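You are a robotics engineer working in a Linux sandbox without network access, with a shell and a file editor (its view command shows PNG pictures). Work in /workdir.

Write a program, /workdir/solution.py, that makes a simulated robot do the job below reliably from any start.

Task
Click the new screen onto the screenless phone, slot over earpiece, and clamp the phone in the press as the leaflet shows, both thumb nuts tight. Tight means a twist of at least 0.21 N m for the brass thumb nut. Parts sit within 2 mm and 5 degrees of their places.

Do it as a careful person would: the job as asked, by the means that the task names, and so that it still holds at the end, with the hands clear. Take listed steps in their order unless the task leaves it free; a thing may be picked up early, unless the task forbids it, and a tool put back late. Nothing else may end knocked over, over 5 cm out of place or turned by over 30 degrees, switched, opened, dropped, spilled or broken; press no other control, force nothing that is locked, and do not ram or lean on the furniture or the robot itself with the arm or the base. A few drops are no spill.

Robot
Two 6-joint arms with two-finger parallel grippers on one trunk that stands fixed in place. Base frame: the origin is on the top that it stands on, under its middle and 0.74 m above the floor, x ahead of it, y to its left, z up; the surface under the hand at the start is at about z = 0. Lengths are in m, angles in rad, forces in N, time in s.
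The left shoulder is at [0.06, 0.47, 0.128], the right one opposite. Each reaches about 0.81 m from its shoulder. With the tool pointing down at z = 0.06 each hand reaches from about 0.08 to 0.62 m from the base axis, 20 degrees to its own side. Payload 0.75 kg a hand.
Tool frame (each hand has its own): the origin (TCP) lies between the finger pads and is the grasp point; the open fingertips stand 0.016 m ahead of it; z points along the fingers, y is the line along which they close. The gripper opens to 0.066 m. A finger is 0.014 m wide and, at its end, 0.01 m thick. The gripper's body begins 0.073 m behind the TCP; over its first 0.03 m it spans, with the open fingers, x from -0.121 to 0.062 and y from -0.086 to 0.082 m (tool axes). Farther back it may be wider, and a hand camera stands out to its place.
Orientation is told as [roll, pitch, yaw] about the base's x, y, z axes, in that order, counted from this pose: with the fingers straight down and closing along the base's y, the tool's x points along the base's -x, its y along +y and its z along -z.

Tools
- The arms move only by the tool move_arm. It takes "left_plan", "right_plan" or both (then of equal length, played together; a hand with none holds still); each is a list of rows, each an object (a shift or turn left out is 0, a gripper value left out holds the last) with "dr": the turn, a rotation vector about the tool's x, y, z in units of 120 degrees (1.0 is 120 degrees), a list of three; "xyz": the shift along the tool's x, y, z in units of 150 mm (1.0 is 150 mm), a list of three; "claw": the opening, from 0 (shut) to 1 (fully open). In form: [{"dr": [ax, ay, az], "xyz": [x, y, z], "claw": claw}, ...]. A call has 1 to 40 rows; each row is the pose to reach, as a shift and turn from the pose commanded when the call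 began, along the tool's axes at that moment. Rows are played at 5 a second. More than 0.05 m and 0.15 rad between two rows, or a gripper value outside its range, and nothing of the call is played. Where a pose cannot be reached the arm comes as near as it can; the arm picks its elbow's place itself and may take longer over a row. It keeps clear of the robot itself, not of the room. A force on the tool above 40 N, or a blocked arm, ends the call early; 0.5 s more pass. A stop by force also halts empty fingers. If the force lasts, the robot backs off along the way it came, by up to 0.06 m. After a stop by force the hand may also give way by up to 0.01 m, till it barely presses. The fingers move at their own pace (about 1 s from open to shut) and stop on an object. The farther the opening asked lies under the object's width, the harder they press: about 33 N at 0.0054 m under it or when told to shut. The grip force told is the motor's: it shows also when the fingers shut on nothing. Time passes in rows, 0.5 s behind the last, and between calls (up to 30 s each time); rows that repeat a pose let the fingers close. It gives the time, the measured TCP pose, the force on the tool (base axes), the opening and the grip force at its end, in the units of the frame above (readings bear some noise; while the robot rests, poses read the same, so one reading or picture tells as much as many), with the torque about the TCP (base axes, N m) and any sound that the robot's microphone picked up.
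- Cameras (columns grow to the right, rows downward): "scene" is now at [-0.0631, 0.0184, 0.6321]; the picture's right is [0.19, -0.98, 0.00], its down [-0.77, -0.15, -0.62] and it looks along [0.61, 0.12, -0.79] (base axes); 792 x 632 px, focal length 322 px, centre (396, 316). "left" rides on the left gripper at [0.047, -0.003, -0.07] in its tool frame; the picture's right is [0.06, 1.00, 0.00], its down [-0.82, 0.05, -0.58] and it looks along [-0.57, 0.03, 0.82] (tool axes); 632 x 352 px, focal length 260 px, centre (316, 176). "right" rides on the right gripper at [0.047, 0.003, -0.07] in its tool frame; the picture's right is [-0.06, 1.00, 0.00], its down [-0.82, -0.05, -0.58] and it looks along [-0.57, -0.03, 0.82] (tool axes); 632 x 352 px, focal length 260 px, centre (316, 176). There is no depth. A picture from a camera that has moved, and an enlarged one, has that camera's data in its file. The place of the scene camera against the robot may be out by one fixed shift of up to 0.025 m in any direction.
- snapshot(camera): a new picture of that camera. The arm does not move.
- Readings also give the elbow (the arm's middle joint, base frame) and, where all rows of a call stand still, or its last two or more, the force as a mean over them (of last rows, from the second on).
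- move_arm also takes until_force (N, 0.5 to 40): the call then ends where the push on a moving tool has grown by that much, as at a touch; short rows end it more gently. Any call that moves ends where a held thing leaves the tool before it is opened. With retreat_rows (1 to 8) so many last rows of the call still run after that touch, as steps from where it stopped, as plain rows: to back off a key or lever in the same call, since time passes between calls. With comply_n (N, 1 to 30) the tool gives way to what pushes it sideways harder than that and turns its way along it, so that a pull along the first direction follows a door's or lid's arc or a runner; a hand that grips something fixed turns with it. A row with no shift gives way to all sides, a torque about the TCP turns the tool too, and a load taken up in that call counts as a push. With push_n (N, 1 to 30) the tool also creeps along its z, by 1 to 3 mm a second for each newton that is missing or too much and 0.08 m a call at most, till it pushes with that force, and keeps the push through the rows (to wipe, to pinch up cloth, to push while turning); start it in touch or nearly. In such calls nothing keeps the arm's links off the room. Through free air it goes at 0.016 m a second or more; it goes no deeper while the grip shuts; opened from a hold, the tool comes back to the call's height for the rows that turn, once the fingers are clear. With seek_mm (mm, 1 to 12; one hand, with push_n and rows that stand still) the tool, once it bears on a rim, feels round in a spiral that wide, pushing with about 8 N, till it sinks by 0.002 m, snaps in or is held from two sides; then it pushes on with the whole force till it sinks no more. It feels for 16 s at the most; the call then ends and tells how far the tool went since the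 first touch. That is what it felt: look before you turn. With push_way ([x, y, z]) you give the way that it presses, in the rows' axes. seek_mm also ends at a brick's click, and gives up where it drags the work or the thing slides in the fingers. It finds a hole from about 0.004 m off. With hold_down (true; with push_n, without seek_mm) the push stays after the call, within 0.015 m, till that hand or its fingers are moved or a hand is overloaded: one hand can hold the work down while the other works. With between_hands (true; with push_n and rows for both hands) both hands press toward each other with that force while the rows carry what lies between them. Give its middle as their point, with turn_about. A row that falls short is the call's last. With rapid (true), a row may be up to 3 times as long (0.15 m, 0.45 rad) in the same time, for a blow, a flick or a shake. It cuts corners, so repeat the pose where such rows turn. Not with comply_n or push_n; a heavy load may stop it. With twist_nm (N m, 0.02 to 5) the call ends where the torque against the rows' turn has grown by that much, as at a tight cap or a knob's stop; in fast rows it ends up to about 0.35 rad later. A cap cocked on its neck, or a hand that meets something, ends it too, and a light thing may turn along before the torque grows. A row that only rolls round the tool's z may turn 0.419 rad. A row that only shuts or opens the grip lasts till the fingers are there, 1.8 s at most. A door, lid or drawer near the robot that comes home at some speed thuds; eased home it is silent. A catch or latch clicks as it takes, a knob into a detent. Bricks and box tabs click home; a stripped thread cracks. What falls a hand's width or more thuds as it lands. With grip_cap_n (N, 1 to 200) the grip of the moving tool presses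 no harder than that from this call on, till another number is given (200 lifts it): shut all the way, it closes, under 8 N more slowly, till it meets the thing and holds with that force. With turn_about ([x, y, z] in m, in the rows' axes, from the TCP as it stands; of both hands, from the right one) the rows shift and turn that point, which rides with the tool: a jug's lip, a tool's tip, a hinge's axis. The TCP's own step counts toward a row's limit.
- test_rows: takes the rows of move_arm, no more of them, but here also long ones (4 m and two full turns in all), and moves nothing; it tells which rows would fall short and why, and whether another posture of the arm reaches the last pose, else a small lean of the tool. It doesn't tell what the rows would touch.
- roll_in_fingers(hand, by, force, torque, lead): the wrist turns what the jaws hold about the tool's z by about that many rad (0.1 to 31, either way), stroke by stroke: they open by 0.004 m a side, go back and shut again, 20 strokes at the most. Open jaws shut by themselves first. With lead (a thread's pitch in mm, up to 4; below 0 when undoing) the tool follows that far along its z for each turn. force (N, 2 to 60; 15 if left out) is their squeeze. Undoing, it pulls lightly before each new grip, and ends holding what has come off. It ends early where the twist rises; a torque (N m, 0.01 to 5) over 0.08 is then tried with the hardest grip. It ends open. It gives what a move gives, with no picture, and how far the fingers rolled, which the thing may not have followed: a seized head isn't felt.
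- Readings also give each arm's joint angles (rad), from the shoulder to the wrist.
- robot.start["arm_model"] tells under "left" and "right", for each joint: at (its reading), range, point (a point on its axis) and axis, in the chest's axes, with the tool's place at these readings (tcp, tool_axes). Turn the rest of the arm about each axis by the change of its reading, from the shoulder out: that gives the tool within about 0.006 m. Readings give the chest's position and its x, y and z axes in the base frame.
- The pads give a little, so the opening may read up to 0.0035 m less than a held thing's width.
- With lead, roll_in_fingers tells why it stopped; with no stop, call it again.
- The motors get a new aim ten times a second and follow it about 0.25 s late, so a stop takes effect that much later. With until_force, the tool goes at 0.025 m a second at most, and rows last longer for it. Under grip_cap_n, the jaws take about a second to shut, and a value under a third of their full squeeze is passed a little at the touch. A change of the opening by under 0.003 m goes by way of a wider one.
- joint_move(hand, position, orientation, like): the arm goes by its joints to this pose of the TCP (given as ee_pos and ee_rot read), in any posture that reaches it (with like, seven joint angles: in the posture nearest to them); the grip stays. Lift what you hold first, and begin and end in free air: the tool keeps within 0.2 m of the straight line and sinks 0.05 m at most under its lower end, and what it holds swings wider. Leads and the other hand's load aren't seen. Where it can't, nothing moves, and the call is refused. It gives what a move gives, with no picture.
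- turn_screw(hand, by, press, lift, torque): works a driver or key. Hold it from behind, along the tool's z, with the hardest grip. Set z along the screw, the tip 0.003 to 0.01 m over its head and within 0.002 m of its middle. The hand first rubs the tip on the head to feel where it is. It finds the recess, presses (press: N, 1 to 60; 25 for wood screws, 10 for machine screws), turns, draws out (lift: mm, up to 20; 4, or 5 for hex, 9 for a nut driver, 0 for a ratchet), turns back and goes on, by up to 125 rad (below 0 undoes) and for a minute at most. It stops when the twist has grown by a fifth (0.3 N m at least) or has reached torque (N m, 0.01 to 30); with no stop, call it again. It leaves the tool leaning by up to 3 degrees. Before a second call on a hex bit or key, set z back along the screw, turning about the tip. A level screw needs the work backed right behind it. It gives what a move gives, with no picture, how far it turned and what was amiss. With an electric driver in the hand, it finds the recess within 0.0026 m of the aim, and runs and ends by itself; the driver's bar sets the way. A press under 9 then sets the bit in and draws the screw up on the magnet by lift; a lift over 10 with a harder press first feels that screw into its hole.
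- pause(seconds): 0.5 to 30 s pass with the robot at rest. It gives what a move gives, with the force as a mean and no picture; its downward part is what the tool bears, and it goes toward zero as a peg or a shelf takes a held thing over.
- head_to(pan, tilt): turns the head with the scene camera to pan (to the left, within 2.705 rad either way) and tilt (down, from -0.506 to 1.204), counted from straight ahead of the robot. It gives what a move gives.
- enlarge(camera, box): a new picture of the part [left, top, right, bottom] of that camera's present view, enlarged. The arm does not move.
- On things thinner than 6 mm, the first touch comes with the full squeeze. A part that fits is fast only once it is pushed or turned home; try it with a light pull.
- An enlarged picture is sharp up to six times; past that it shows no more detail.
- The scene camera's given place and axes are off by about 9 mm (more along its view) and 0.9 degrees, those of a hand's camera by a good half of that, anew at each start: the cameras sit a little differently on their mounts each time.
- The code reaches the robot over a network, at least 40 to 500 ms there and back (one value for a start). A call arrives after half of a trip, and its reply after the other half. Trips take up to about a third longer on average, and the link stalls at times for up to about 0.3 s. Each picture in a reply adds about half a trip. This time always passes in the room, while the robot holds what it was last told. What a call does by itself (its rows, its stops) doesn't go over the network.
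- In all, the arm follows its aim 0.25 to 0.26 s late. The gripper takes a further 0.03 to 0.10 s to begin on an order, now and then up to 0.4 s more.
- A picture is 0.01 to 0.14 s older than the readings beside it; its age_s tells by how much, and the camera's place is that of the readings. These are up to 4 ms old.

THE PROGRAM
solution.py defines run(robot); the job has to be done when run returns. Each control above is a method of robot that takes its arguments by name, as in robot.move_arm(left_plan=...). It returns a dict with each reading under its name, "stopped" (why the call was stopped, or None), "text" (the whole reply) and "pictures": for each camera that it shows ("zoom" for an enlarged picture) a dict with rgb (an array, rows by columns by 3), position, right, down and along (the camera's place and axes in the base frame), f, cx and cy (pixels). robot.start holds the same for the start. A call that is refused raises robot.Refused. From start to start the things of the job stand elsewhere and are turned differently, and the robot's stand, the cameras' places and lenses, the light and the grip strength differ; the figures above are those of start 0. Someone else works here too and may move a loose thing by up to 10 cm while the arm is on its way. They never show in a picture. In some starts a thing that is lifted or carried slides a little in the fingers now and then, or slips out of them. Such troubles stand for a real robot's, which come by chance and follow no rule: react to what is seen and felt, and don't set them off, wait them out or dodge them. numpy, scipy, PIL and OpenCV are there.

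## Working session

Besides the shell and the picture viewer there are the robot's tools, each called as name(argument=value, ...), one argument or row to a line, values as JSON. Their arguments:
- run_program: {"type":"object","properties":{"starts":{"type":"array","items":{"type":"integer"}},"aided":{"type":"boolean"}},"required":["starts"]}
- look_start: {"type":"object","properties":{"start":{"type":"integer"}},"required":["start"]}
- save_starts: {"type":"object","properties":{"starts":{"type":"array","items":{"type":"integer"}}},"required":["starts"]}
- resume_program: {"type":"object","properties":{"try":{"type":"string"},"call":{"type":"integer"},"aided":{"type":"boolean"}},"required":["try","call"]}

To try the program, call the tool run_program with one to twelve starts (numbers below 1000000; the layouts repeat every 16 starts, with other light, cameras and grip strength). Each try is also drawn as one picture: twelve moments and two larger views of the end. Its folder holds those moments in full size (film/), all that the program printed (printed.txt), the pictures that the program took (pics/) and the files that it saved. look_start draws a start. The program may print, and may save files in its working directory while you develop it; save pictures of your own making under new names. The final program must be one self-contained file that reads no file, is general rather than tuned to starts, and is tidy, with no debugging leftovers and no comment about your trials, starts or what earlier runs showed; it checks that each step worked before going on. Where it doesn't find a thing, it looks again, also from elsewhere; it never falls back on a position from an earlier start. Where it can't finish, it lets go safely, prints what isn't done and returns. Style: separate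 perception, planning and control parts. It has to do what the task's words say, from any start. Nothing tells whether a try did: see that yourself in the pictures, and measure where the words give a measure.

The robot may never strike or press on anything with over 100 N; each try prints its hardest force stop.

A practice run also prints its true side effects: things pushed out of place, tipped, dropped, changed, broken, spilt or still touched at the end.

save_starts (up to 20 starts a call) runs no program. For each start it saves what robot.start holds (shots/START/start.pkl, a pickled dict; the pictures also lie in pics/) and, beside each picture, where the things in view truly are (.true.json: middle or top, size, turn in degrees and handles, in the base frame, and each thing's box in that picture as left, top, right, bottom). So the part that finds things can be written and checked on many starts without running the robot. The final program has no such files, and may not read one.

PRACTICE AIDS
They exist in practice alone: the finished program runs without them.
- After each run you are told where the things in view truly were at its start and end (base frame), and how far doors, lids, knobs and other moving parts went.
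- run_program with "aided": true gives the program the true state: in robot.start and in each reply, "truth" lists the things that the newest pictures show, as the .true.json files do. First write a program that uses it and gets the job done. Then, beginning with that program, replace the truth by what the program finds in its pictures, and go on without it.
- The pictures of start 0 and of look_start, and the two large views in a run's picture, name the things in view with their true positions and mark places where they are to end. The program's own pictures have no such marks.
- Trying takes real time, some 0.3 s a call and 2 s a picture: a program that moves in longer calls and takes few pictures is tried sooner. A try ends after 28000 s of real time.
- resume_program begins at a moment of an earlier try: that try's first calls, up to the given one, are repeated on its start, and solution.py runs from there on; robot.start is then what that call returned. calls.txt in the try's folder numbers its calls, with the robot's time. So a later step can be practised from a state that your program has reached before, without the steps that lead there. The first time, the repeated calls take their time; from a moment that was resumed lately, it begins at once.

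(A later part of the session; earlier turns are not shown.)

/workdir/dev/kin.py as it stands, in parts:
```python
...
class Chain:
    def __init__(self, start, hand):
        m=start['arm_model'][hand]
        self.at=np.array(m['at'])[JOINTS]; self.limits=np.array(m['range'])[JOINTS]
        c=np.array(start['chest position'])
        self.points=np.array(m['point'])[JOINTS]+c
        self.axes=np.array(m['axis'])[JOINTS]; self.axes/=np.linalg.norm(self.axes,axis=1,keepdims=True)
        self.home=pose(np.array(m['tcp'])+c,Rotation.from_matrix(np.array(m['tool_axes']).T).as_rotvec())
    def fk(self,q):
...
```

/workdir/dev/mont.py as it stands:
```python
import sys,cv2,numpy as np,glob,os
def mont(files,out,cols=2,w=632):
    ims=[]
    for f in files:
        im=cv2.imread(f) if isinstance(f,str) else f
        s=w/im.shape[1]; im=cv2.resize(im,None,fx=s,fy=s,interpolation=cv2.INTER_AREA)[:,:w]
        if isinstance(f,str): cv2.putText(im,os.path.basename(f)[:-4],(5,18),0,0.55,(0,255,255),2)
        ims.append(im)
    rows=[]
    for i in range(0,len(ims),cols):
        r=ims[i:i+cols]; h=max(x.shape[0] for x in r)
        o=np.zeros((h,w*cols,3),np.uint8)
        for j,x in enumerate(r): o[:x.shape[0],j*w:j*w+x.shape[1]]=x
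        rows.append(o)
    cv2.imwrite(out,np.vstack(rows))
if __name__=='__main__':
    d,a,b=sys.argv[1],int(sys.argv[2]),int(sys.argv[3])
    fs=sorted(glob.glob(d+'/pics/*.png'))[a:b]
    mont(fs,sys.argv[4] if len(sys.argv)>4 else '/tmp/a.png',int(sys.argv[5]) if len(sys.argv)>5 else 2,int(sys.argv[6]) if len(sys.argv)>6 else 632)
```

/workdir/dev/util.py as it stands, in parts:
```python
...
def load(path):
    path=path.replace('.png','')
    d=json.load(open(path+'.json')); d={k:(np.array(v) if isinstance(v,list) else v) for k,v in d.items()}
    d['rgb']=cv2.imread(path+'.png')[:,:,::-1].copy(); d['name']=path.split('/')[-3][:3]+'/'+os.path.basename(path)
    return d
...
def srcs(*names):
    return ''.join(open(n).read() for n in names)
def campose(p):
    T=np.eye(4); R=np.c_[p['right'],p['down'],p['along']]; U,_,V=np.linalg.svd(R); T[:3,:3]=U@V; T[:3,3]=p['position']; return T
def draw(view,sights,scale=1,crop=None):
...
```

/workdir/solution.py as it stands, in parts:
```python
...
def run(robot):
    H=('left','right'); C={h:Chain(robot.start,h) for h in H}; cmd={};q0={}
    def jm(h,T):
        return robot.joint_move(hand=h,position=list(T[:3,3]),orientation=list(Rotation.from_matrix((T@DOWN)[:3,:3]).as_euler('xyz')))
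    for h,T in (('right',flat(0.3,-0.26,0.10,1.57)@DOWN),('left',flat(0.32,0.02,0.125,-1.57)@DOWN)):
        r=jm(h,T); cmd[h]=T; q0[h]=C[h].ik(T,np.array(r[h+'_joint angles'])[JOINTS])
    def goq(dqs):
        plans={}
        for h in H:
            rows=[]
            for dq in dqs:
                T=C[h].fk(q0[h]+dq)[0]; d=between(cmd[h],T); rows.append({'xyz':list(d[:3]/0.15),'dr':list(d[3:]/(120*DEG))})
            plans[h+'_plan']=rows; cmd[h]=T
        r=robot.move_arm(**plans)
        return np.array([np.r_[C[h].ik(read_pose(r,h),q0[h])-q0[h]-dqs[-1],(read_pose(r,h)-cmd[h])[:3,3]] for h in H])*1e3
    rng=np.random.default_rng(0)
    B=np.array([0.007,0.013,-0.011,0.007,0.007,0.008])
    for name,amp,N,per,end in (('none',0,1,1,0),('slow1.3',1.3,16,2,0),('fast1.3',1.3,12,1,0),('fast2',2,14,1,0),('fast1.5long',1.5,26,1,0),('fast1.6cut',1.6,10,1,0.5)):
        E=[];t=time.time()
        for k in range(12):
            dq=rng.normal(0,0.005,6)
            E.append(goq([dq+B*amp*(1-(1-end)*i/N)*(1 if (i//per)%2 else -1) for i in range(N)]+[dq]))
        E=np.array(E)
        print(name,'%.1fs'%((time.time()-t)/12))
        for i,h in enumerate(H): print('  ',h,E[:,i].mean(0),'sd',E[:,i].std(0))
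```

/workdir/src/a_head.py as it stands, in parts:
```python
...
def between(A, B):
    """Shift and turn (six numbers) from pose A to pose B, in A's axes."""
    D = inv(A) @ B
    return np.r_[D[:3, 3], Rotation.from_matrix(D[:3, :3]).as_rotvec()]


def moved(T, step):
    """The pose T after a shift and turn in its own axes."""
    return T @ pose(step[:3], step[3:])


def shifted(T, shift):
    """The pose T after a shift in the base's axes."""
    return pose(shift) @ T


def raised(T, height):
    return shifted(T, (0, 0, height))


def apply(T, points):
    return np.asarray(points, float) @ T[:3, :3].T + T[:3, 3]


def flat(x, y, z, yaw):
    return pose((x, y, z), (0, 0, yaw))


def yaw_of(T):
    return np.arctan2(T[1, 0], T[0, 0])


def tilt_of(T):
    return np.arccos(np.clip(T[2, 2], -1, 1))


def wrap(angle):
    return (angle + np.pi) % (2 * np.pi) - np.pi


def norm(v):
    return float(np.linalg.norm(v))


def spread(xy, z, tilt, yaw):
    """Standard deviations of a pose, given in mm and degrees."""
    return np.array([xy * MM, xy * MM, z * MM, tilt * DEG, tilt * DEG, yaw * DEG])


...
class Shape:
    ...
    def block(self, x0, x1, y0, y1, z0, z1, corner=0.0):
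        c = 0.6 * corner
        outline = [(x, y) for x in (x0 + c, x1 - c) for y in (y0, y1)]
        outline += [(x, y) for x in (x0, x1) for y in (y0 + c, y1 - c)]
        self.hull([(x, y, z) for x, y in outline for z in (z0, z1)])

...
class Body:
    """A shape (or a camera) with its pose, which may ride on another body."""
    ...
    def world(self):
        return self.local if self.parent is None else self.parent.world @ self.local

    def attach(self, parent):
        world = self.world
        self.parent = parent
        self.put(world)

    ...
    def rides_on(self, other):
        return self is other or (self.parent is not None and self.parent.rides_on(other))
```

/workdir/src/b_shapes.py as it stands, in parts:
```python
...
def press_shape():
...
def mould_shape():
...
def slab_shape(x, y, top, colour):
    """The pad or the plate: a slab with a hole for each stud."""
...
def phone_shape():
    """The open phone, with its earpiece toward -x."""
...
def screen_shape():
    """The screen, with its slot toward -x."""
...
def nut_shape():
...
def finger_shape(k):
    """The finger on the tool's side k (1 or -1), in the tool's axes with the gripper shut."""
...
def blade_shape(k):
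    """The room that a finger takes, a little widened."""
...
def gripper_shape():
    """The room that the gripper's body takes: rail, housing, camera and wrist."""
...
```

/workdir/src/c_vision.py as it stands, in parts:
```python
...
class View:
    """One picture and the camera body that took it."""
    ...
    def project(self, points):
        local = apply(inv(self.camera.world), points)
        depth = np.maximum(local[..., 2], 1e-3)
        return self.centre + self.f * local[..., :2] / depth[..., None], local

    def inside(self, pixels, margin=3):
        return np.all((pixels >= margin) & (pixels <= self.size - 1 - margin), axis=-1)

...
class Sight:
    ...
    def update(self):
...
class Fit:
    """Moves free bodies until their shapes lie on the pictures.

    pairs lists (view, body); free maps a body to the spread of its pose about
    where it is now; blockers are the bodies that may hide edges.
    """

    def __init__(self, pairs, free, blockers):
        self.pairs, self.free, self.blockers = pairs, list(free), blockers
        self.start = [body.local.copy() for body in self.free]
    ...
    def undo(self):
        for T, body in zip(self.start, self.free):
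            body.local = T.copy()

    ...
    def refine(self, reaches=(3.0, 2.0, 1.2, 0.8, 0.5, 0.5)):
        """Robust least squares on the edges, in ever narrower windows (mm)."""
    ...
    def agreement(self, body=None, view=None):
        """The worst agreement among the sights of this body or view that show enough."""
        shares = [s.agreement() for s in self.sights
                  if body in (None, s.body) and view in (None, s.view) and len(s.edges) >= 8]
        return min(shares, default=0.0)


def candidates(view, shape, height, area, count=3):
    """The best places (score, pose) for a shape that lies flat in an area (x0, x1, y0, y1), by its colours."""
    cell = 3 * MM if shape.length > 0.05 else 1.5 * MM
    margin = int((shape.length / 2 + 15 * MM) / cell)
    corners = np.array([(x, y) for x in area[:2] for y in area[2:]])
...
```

```bash
cd /workdir; cat > src/d_bench.py <<'EOF'
class Trouble(Exception):
    """A step cannot be finished."""


def camera_pose(picture):
    u, _, v = np.linalg.svd(np.c_[picture['right'], picture['down'], picture['along']])
    T = pose(picture['position'])
    T[:3, :3] = u @ v
    return T


class Bench:
    """Keeps track of where the things are, with the scene camera and the hands' cameras."""

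    PRESS_AREA = (0.15, 0.48, -0.3, 0.3)
    WHOLE_AREA = (-0.05, 0.62, -0.62, 0.62)

    def __init__(self, robot, arms):
        self.robot, self.arms = robot, arms
        self.scene = Body('scene camera', local=camera_pose(robot.start['pictures']['scene']))
        self.overview = View(robot.start['pictures']['scene'], self.scene)
        self.press = Body('press', press_shape())
        self.mould = Body('mould', mould_shape())
        self.phone = Body('phone', phone_shape())
        self.screen = Body('screen', screen_shape())
        self.pad = Body('pad', slab_shape(96.9, 28.0, 8, 'dark'))
        self.plate = Body('plate', slab_shape(99.85, 27.05, 10, 'red'))
        self.nuts = [Body('nut', nut_shape()) for _ in range(2)]
        self.loose = [self.mould, self.plate, self.pad, self.screen, self.phone] + self.nuts
        self.known = []
        self.stack = [self.press]

    def blockers(self):
        return self.known + [body for arm in self.arms for body in arm.bulk]

    # ----- pictures -----

    def new_overview(self):
        self.overview = View(self.robot.snapshot(camera='scene')['pictures']['scene'], self.scene)

    def zoom(self, T, shape, margin=25 * MM):
        """An enlarged scene picture round a shape at a pose."""
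        pixels = self.overview.project(apply(T, np.vstack(shape.corners)))[0]
        size = self.overview.size
        border = margin * self.overview.f / norm(T[:3, 3] - self.scene.world[:3, 3])
        box = size * np.clip(((np.ptp(pixels, axis=0) + 2 * border) / size).max(), 1 / 6, 1)
        corner = np.clip((pixels.min(axis=0) + pixels.max(axis=0) - box) / 2, 0, size - box)
        reply = self.robot.enlarge(camera='scene', box=[int(v) for v in np.r_[corner, corner + box]])
        return View(reply['pictures']['zoom'], self.scene)

    # ----- finding things from afar -----

    def survey(self):
        """Find the press and the loose parts. Their known heights correct the scene camera."""
        self.new_overview()
        views = {self.press: self.find_press()}
        for part in self.loose:
            views[part] = self.find(part)
        self.level_scene({body: view for body, view in views.items() if view is not None})

    def find_press(self):
        found = []
        for _, T in candidates(self.overview, self.press.shape, 0, self.PRESS_AREA, 4):
            self.press.local, given = T, self.scene.local.copy()
            view = self.zoom(T, self.press.shape, 35 * MM)
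            fit = Fit([(view, self.press)], {self.press: spread(12, 18, 0.8, 4)}, []).search((6, 3, 1.5)).refine()
            found.append((fit.agreement(), self.press.local, view))
            if fit.agreement() > 0.7:
                break
        agreement, self.press.local, view = max(found, key=lambda item: item[0], default=(0, None, None))
        if agreement < 0.5:
            raise Trouble('the press is not to be seen')
        self.known.append(self.press)
        self.move_all(raised(np.eye(4), -self.press.world[2, 3]))
        return view

    def move_all(self, change):
        for body in [self.scene] + self.known:
            if body.parent is None:
                body.local = change @ body.local

    def level_scene(self, views):
        """Tilt and lift the whole scene so that the things that lie flat come to their heights."""
        rows, misses = [], []
        for body in views:
            x, y, z = body.world[:3, 3]
            height = 0 if body is self.press or body in self.nuts else RIB_TOP
            if body is not self.mould and tilt_of(body.world) < 3 * DEG and abs(z - height) < 10 * MM:
                weight = 0.3 if body in self.nuts else 1.0
                rows.append(weight * np.array([1, y, -x]))
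                misses.append(weight * (height - z))
        rows, misses = np.vstack([rows, [[0, 0.07, 0], [0, 0, 0.07]]]), np.r_[misses, 0, 0]
        lift, roll, pitch = np.linalg.lstsq(rows, misses, rcond=None)[0]
        self.move_all(pose((0, 0, lift), (roll, pitch, 0)))
        self.press.local = flat(*self.press.world[:2, 3], 0, yaw_of(self.press.world))
        Fit([(views[self.press], self.press)], {self.press: spread(2, 1.5, 0.1, 0.5)}, self.blockers()).refine()

    def find(self, part):
        """Look for a loose part in the overview. Gives the enlarged view that shows it, or None."""
        self.forget(part)
        height = 2 * MM if part in self.nuts else RIB_TOP - 4 * MM
        found = []
        for _, T in candidates(self.overview, part.shape, height, self.WHOLE_AREA, 6):
            if self.taken(T, part):
                continue
            view = self.zoom(T, part.shape)
            for tilt in (2, 9):
                part.local = T
                sigma = spread(8, 8, tilt, 5) if part.shape.symmetry else spread(5, 5, tilt / 2, 0.01)
                fit = Fit([(view, part)], {part: sigma}, self.blockers()).search((6, 3, 1.5)).refine()
                found.append((fit.agreement(), part.local, view))
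                if fit.agreement() > 0.8:
                    break
            if fit.agreement() > 0.8:
                break
        agreement, T, view = max(found, key=lambda item: item[0], default=(0, None, None))
        if agreement < 0.55:
            return None
        part.local = T
        self.known.append(part)
        return view

    def taken(self, T, part):
        """Whether this place belongs to a part that could be mistaken for the given one."""
        rivals = self.nuts + [self.phone] if part in self.nuts else []
        for other in rivals:
            if other in self.known:
                x, y, _ = np.abs(apply(inv(other.world), T[:3, 3]))
                if x < other.shape.length / 2 and y < other.shape.width / 2:
                    return True
        return False

    def forget(self, part):
        part.attach(None)
        self.known = [body for body in self.known if body is not part]
        self.stack = [body for body in self.stack if body is not part]

    # ----- measuring from nearby -----

    def sight_part(self, arm, part, wide):
        """Measure the hand against a part that lies before it. Tells whether the part is there."""
        view = arm.picture()
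        near = [body for body in self.known if body is part or self.shows(view, body)]
        for search in (wide, True):
            free = {arm.hand: spread(10, 8, 3, 3) if search else spread(2, 2, 0.7, 0.7)}
            fit = Fit([(view, part)], free, self.blockers())
            if search:
                fit.search((8, 4, 2))
            if fit.refine().agreement() > 0.6:
                arm.learn()
                return True
            fit.undo()
        return False

    @staticmethod
    def shows(view, body):
        return bool(view.inside(view.project(body.world[:3, 3])[0]))

    def align_with_arm(self, arm):
        """Remove the scene camera's sideways error, from a hand's look at the press."""
        view, read = arm.picture(), arm.hand.world
        centre = self.press.world[:3, 3]
        area = (centre[0] - 0.06, centre[0] + 0.06, centre[1] - 0.06, centre[1] + 0.06)
        pairs = [(view, body) for body in self.known if self.shows(view, body)]
        best = (0, None)
        for shift in [(0, 0)] + [(x, y) for x in (-0.018, 0.018) for y in (-0.018, 0.018)]:
            arm.hand.local = shifted(read, (*shift, 0))
            fit = Fit(pairs, {arm.hand: spread(14, 8, 3, 3)}, self.blockers()).search((10, 5, 2.5)).refine()
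            best = max(best, (fit.agreement(self.press), arm.hand.local), key=lambda item: item[0])
            if best[0] > 0.7:
                break
        if best[0] < 0.5:
            arm.hand.local = read
            return False
        change = pose((*(read - best[1])[:2, 3], 0))
        self.move_all(change)
        arm.hand.local = change @ best[1]
        arm.learn()
        return True

    def sight_stack(self, arm, part, wide):
        """Measure the hand, and a part that is held or lies there, against the press and what is on it."""
        close, far = arm.picture(), self.zoom(self.press.world, self.press.shape, 10 * MM)
        below = [body for body in self.stack if body is not part]
        for search in (wide, True):
            before = [(body, body.local) for body in [arm.hand, part, self.scene] + below]
            if search:
                own = spread(4, 3, 5, 3) if part.shape.symmetry else spread(3, 3, 5, 0.01)
                if part.rides_on(arm.hand):
                    Fit([(close, part)], {part: own}, self.blockers()).search((5, 2.5, 1.2)).refine()
                pairs = [(close, body) for body in below] + ([(far, part)] if part.rides_on(arm.hand) else [])
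                Fit(pairs, {arm.hand: spread(7, 6, 2, 2)}, self.blockers()).search((6, 3, 1.5)).refine()
                if not part.rides_on(arm.hand):
                    Fit([(close, part), (far, part)], {part: own}, self.blockers()).search((5, 2.5, 1.2))
            free = {arm.hand: spread(2, 2, 0.7, 0.7), self.scene: spread(0.4, 0.4, 0.03, 0.03),
                    part: spread(1, 1, 1, 0.7 if part.shape.symmetry else 0.01)}
            free.update({body: spread(0.3, 0.05, 0.03, 0.2 if body.shape.symmetry else 0.01) for body in below[1:]})
            fit = Fit([(view, body) for view in (close, far) for body in below + [part]], free, self.blockers())
            fit.refine((2.0, 1.2, 0.8, 0.5, 0.5))
            if fit.agreement(part, close) > 0.55 and fit.overall(close, below) > 0.5:
                arm.learn()
                return True
            for body, local in before:
                body.local = local
        return False


EOF
python3 - <<'EOF'
s=open('/workdir/src/c_vision.py').read()
s=s.replace('''        return min(shares, default=0.0)
''','''        return min(shares, default=0.0)

    def overall(self, view, bodies):
        """The agreement of all that a view should show of these bodies."""
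        sights = [s for s in self.sights if s.view is view and s.body in bodies and len(s.edges) >= 8]
        return float(np.average([s.agreement() for s in sights], weights=[len(s.edges) for s in sights])) if sights else 0.0
''')
open('/workdir/src/c_vision.py','w').write(s)
EOF
cat > src/e_control.py <<'EOF'
# =============================================================================
# Control
# =============================================================================

DOWN = np.diag([-1.0, 1.0, -1.0, 1.0])
JOINTS = [0, 1, 3, 4, 5, 6]
WAIST, SHOULDER, ROLL = 0, 1, 5
TRAVEL_HEIGHT = 0.115


class Chain:
    """The kinematics of one arm."""

    def __init__(self, start, side):
        model, chest = start['arm_model'][side], np.array(start['chest position'])
        self.at = np.array(model['at'])[JOINTS]
        self.limits = np.array(model['range'])[JOINTS]
        self.points = np.array(model['point'])[JOINTS] + chest
        self.axes = np.array(model['axis'])[JOINTS]
        self.axes /= np.linalg.norm(self.axes, axis=1, keepdims=True)
        self.home = pose(model['tcp'] + chest, Rotation.from_matrix(np.array(model['tool_axes']).T).as_rotvec())
        self.shoulder = self.points[SHOULDER]
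        self.wrist = apply(inv(self.home), self.points[4])

    def forward(self, q):
        """The tool's pose and its Jacobian, in the tool's axes."""
        T, points, axes = np.eye(4), [], []
        for point, axis, angle in zip(self.points, self.axes, q - self.at):
            points.append(apply(T, point))
            axes.append(T[:3, :3] @ axis)
            turn = pose(turn=axis * angle)
            turn[:3, 3] = point - turn[:3, :3] @ point
            T = T @ turn
        T, axes = T @ self.home, np.array(axes)
        return T, np.vstack([(np.cross(axes, T[:3, 3] - points) @ T[:3, :3]).T, (axes @ T[:3, :3]).T])

    def pose(self, q):
        return self.forward(q)[0]

    def inverse(self, T, q=None):
        q = self.guess(T) if q is None else q.copy()
        for _ in range(30):
            now, J = self.forward(q)
            miss = between(now, T)
            if norm(miss) < 1e-6:
                break
            step = np.linalg.solve(J.T @ J + 1e-5 * np.eye(6), J.T @ miss)
            q += step * min(1, 0.4 / np.abs(step).max())
        return q

    def guess(self, T):
        """The start posture, with the waist and the roll turned toward a pose."""
        (x0, y0), (x1, y1) = (self.points[4] - self.shoulder)[:2], (apply(T, self.wrist) - self.shoulder)[:2]
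        swing = wrap(np.arctan2(y1, x1) - np.arctan2(y0, x0))
        q = self.at.copy()
        q[WAIST] += swing * np.sign(self.axes[WAIST, 2])
        q[ROLL] = wrap(q[ROLL] + (yaw_of(T) - yaw_of(self.home) - swing) * np.sign(self.axes[ROLL, 2]))
        return q

    def stretch(self, T):
        """The distance from the shoulder to the wrist with the tool at a pose."""
        return norm(apply(T, self.wrist) - self.shoulder)

    def radius(self, q):
        return norm((self.pose(q)[:3, 3] - self.shoulder)[:2])


class HandError:
    """Learns how the true hand differs from its reading: by joint offsets, a shift, and a local rest."""

    OFFSETS = np.array([0.012, 0.012, 0.012, 0.025, 0.025, 0.04])
    LOCAL, OLD, NEW = spread(2, 2, 0.7, 0.7), spread(1.5, 1.5, 0.6, 0.6), spread(0.02, 0.02, 0.01, 0.01)

    def __init__(self, chain):
        self.chain = chain
        self.places, self.errors, self.weights = [], [], None

    def describe(self, q):
        T, J = self.chain.forward(q)
        return q, np.c_[J * self.OFFSETS, np.vstack([T[:3, :3].T * 5 * MM, np.zeros((3, 3))])]

    def covariance(self, a, b):
        return a[1] @ b[1].T + np.exp(-(norm(a[0] - b[0]) / 0.5) ** 2) * np.diag(self.LOCAL ** 2)

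    def learn(self, q, error):
        older = [k for k, place in enumerate(self.places) if norm(place[0] - q) > 0.06][-25:]
        self.places = [self.places[k] for k in older] + [self.describe(q)]
        self.errors = [self.errors[k] for k in older] + [error]
        K = np.block([[self.covariance(a, b) for b in self.places] for a in self.places])
        noise = np.concatenate([self.OLD] * len(older) + [self.NEW])
        self.weights = np.linalg.solve(K + np.diag(noise ** 2), np.concatenate(self.errors))

    def at(self, q):
        if not self.places:
            return np.zeros(6)
        here = self.describe(q)
        return np.hstack([self.covariance(here, place) for place in self.places]) @ self.weights


class Arm:
    """Moves one soft arm so that its true hand comes to the pose asked for.

    The joints sag and stick. Plain moves lead the command by the friction;
    fine moves shake it off with a dying dither and are checked by the readings.
    """

    FRICTION = np.array([4, 10, 7, 4, 4, 4]) * 1e-3
    DITHER = np.array([9, 17, -14, 9, 9, 10]) * 1e-3

    def __init__(self, robot, side):
        self.robot, self.side = robot, side
        self.chain = Chain(robot.start, side)
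        self.error = HandError(self.chain)
        self.hand = Body('hand', gripper_shape())
        self.blades = [Body('blade', blade_shape(k), parent=self.hand) for k in (-1, 1)]
        self.bulk = [self.hand] + self.blades
        self.q = np.array(robot.start[side + '_joint angles'])[JOINTS]
        self.read(robot.start)
        self.aim, self.bias = self.q.copy(), np.zeros(6)
        self.camera = Body('camera', parent=self.hand)
        self.camera.put(camera_pose(robot.start['pictures'][side]))
        self.mount = self.camera.local
        self.finger_views = []
        self.calibrate_camera(View(robot.start['pictures'][side], self.camera))
        self.parked = False

    # ----- readings -----

    def read(self, reply):
        self.reply = reply
        turn = Rotation.from_euler('xyz', reply[self.side + '_ee_rot']).as_rotvec()
        self.q = self.chain.inverse(pose(reply[self.side + '_ee_pos'], turn) @ DOWN,
                                    np.array(reply[self.side + '_joint angles'])[JOINTS])
        self.gap = reply[self.side + '_finger_gap']
        self.hand.local = self.true_pose(self.q)
        for k, blade in zip((-1, 1), self.blades):
            blade.local = pose((0, k * self.gap / 2, 0))

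    def true_pose(self, q):
        return moved(self.chain.pose(q), self.error.at(q))

    def joints_for(self, T, near=None):
        q = self.chain.inverse(T, near)
        for _ in range(3):
            q = self.chain.inverse(T @ inv(moved(np.eye(4), self.error.at(q))), q)
        return q

    def learn(self):
        """Take the hand's present, measured pose as true."""
        self.error.learn(self.q, between(self.chain.pose(self.q), self.hand.world))

    def picture(self):
        reply = self.robot.snapshot(camera=self.side)
        self.read(reply)
        return View(reply['pictures'][self.side], self.camera)

    def calibrate_camera(self, view):
        """Find how the camera sits on the hand, from the fingers that it sees."""
        fingers = [Body('finger', finger_shape(k), blade.local, self.hand) for k, blade in zip((-1, 1), self.blades)]
        self.finger_views += [(view, finger) for finger in fingers]
        self.camera.local = self.mount
        Fit(self.finger_views, {self.camera: spread(4.5, 5, 0.35, 0.35)}, []).search((4, 2, 1)).refine()

    # ----- moves -----

    def sag(self, q):
        return np.array([0, 0.055 * self.chain.radius(q) - 0.0076, 0.007, 0, 0, 0]) + self.bias

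    def play(self, aims, claw=None, **options):
        """Send joint aims as rows. Tells whether all were played."""
        self.parked = False
        for k in range(0, len(aims), 40):
            origin, rows = self.chain.pose(self.aim), []
            for aim in aims[k:k + 40]:
                step = between(origin, self.chain.pose(aim))
                rows.append({'xyz': (step[:3] / 0.15).tolist(), 'dr': (step[3:] / (120 * DEG)).tolist()})
            if claw is not None:
                rows[0]['claw'] = claw
            self.read(self.robot.move_arm(**{self.side + '_plan': rows}, **options))
            self.aim = aim
            if self.reply['stopped']:
                self.aim = self.q - self.sag(self.q)
                return False
        return True

    def spaced(self, aims, stride):
        """The aims with others between them, so that no row is too long."""
        out, last = [], self.aim
        for aim in aims:
            step = between(self.chain.pose(last), self.chain.pose(aim))
            count = int(max(norm(step[:3]) / stride, norm(step[3:]) / 0.12, np.abs(aim - last).max() / 0.12)) + 1
            out += [last + (aim - last) * (k + 1) / count for k in range(count)]
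            last = aim
        return out

    def follow(self, way, stride, claw=None, **options):
        """Go along joint readings, leading each joint by its friction."""
        aims, last = [], self.q
        lead = self.aim - self.q + self.sag(self.q)
        for q in way:
            lead = np.where(np.abs(q - last) > 0.0015, np.sign(q - last) * self.FRICTION, lead)
            aims.append(q - self.sag(q) + np.clip(lead, -self.FRICTION, self.FRICTION))
            last = q
        aims = self.spaced(aims, stride)
        return self.play(aims + aims[-1:], claw, **options)

    def line(self, start, target, stride):
        """Joint readings along the straight way from a posture to a pose."""
        origin, way = self.true_pose(start), [start]
        step = between(origin, target)
        count = int(max(norm(step[:3]) / stride, norm(step[3:]) / 0.1)) + 1
        for k in range(count):
            way.append(self.joints_for(moved(origin, step * (k + 1) / count), way[-1]))
        return way[1:]

    def go(self, target, stride=12 * MM, claw=None, **options):
        return self.follow(self.line(self.q, target, stride), 2 * stride, claw, **options)

    def travel(self, target, claw=None):
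        """Up, across above everything and clear of the mast, and down to a pose."""
        here = self.hand.world
        rise = self.line(self.q, raised(here, max(TRAVEL_HEIGHT - here[2, 3], 0)), 20 * MM)
        top = self.joints_for(raised(target, max(TRAVEL_HEIGHT - target[2, 3], 0)))
        way = list(rise)
        for goal in (self.clear_of_mast(rise[-1]), self.clear_of_mast(top), top):
            start = way[-1]
            count = int(np.abs(goal - start).max() / 0.06) + 1
            way += [self.kept_high(start + (goal - start) * (k + 1) / count) for k in range(count)][:count if count > 1 else 0]
        way += [top] + self.line(top, target, 20 * MM)
        if not self.follow(self.thinned(way), 40 * MM, claw):
            raise Trouble('the %s arm met something on its way' % self.side)

    def thinned(self, way):
        """The way with as few rows as a calm pace allows."""
        out = [way[0]]
        for q, after in zip(way[1:], way[2:]):
            step = between(self.chain.pose(out[-1]), self.chain.pose(after))
            if norm(step[:3]) > 32 * MM or norm(step[3:]) > 0.115:
                out.append(q)
        return out + [way[-1]]

    def clear_of_mast(self, q):
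        q = q.copy()
        while norm(self.chain.pose(q)[:2, 3]) < 0.21:
            q[WAIST] -= 0.02 * np.sign(self.chain.shoulder[1]) * -np.sign(self.chain.axes[WAIST, 2])
        return q

    def kept_high(self, q):
        lack = max(TRAVEL_HEIGHT - self.true_pose(q)[2, 3], 0)
        return q - np.eye(6)[SHOULDER] * lack / self.chain.radius(q)

    def park(self):
        """Go out of the way, to where the arm hides nothing."""
        if self.parked:
            return
        place = pose((0.3, self.chain.shoulder[1], 0.22)) @ DOWN
        if self.hand.world[2, 3] < 0.2:
            self.travel(place)
        self.read(self.robot.joint_move(hand=self.side, position=place[:3, 3].tolist(), orientation=[0, 0, 0]))
        self.aim, self.parked = self.chain.inverse(place, self.q), True

    def dither(self, goal, rows=16):
        aim = goal - self.sag(goal)
        size = self.DITHER * np.where(np.arange(6) == SHOULDER, 0.5 + 1.5 * self.chain.radius(goal), 1)
        aims = [aim + size * (1 - k / rows) * (1 if k // 2 % 2 else -1) for k in range(rows)]
        self.play(self.spaced(aims + [aim], 30 * MM))

    def settle(self, goal, good, tries=4):
        """Dither at a posture until good() holds."""
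        for k in range(tries):
            self.dither(goal)
            self.bias += np.clip(self.q - goal, -0.006, 0.006) * (0.6 if k == 0 else 0.4)
            if good():
                return True
        return False

    def by_shoulder(self, q, height):
        """The posture that lies higher by the shoulder's turn alone."""
        return q - np.eye(6)[SHOULDER] * height / self.chain.radius(q)

    def sink(self, depth, **options):
        """Go down by the shoulder alone, while the other joints stick where they are."""
        goal = self.by_shoulder(self.q, -depth)
        aim = self.aim.copy()
        aim[SHOULDER] = (goal - self.sag(goal) + self.FRICTION)[SHOULDER]
        return self.play(self.spaced([aim], 3 * MM) + [aim], **options)

    def grip(self, gap):
        """Open to a gap, or shut with 0."""
        self.play([self.aim], claw=min(gap / FULL_GAP, 1.0))


EOF
cat > /tmp/t2.py <<'EOF'
import sys; sys.path.insert(0,'/workdir/dev')
from util import *
import time
exec(srcs(*sorted(glob.glob('/workdir/src/*.py'))))
np.set_printoptions(precision=3,suppress=True,linewidth=200)
class R: pass
for st in (0,3,5):
    r=R(); r.start=pickle.load(open(f'/workdir/shots/{st}/start.pkl','rb'))
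    for side in ('left','right'):
        t=time.time(); a=Arm(r,side); print(st,side,between(a.mount,a.camera.local)*1e3,time.time()-t, a.chain.wrist)
        T=flat(0.14,0.0,0.12,1.0)@DOWN
        t=time.time(); q=a.joints_for(T); print(q,time.time()-t, a.chain.pose(q)[:3,3], a.chain.pose(a.clear_of_mast(q))[:3,3], a.chain.pose(a.by_shoulder(q,0.01))[:3,3])
EOF
python3 /tmp/t2.py
```

```text
0 left [-1.501  0.496 -2.591  3.418 -4.841  0.299] 0.6360993385314941 [-0.  -0.  -0.2]
[1.402 0.44  1.314 0.001 1.388 2.401] 0.00855398178100586 [0.14 0.   0.12] [0.214 0.019 0.12 ] [ 0.14 -0.    0.13]
0 right [  3.934  -0.46    7.648  -6.8    -3.482 -13.31 ] 0.5229372978210449 [-0.  -0.  -0.2]
[1.402 0.44  1.313 0.    1.389 0.402] 0.007276058197021484 [ 0.14 -0.    0.12] [ 0.214 -0.019  0.12 ] [0.14 0.   0.13]
3 left [-5.069 -0.081 -3.4   -2.264  3.337 -1.144] 0.5379784107208252 [-0.  -0.  -0.2]
[1.402 0.44  1.313 0.    1.388 2.401] 0.0063207149505615234 [0.14 0.   0.12] [0.214 0.019 0.12 ] [ 0.14 -0.    0.13]
3 right [ 0.757 -4.526  0.376 -4.061  4.06  -1.057] 0.4951293468475342 [-0.  -0.  -0.2]
[1.402 0.441 1.312 0.    1.389 0.401] 0.007748126983642578 [ 0.14 -0.    0.12] [ 0.214 -0.019  0.12 ] [0.14 0.   0.13]
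5 left [-3.1    0.425  9.627 -1.807  1.271  2.749] 0.4671974182128906 [-0.   0.  -0.2]
[1.402 0.44  1.314 0.    1.388 2.401] 0.00701904296875 [0.14 0.   0.12] [0.214 0.019 0.12 ] [ 0.14 -0.    0.13]
5 right [ 3.072  4.162  2.049 -6.925 -6.994  3.907] 0.464923620223999 [-0.   0.  -0.2]
[1.402 0.441 1.312 0.    1.39  0.401] 0.00750422477722168 [ 0.14 -0.    0.12] [ 0.214 -0.019  0.12 ] [0.14 0.   0.13]
```

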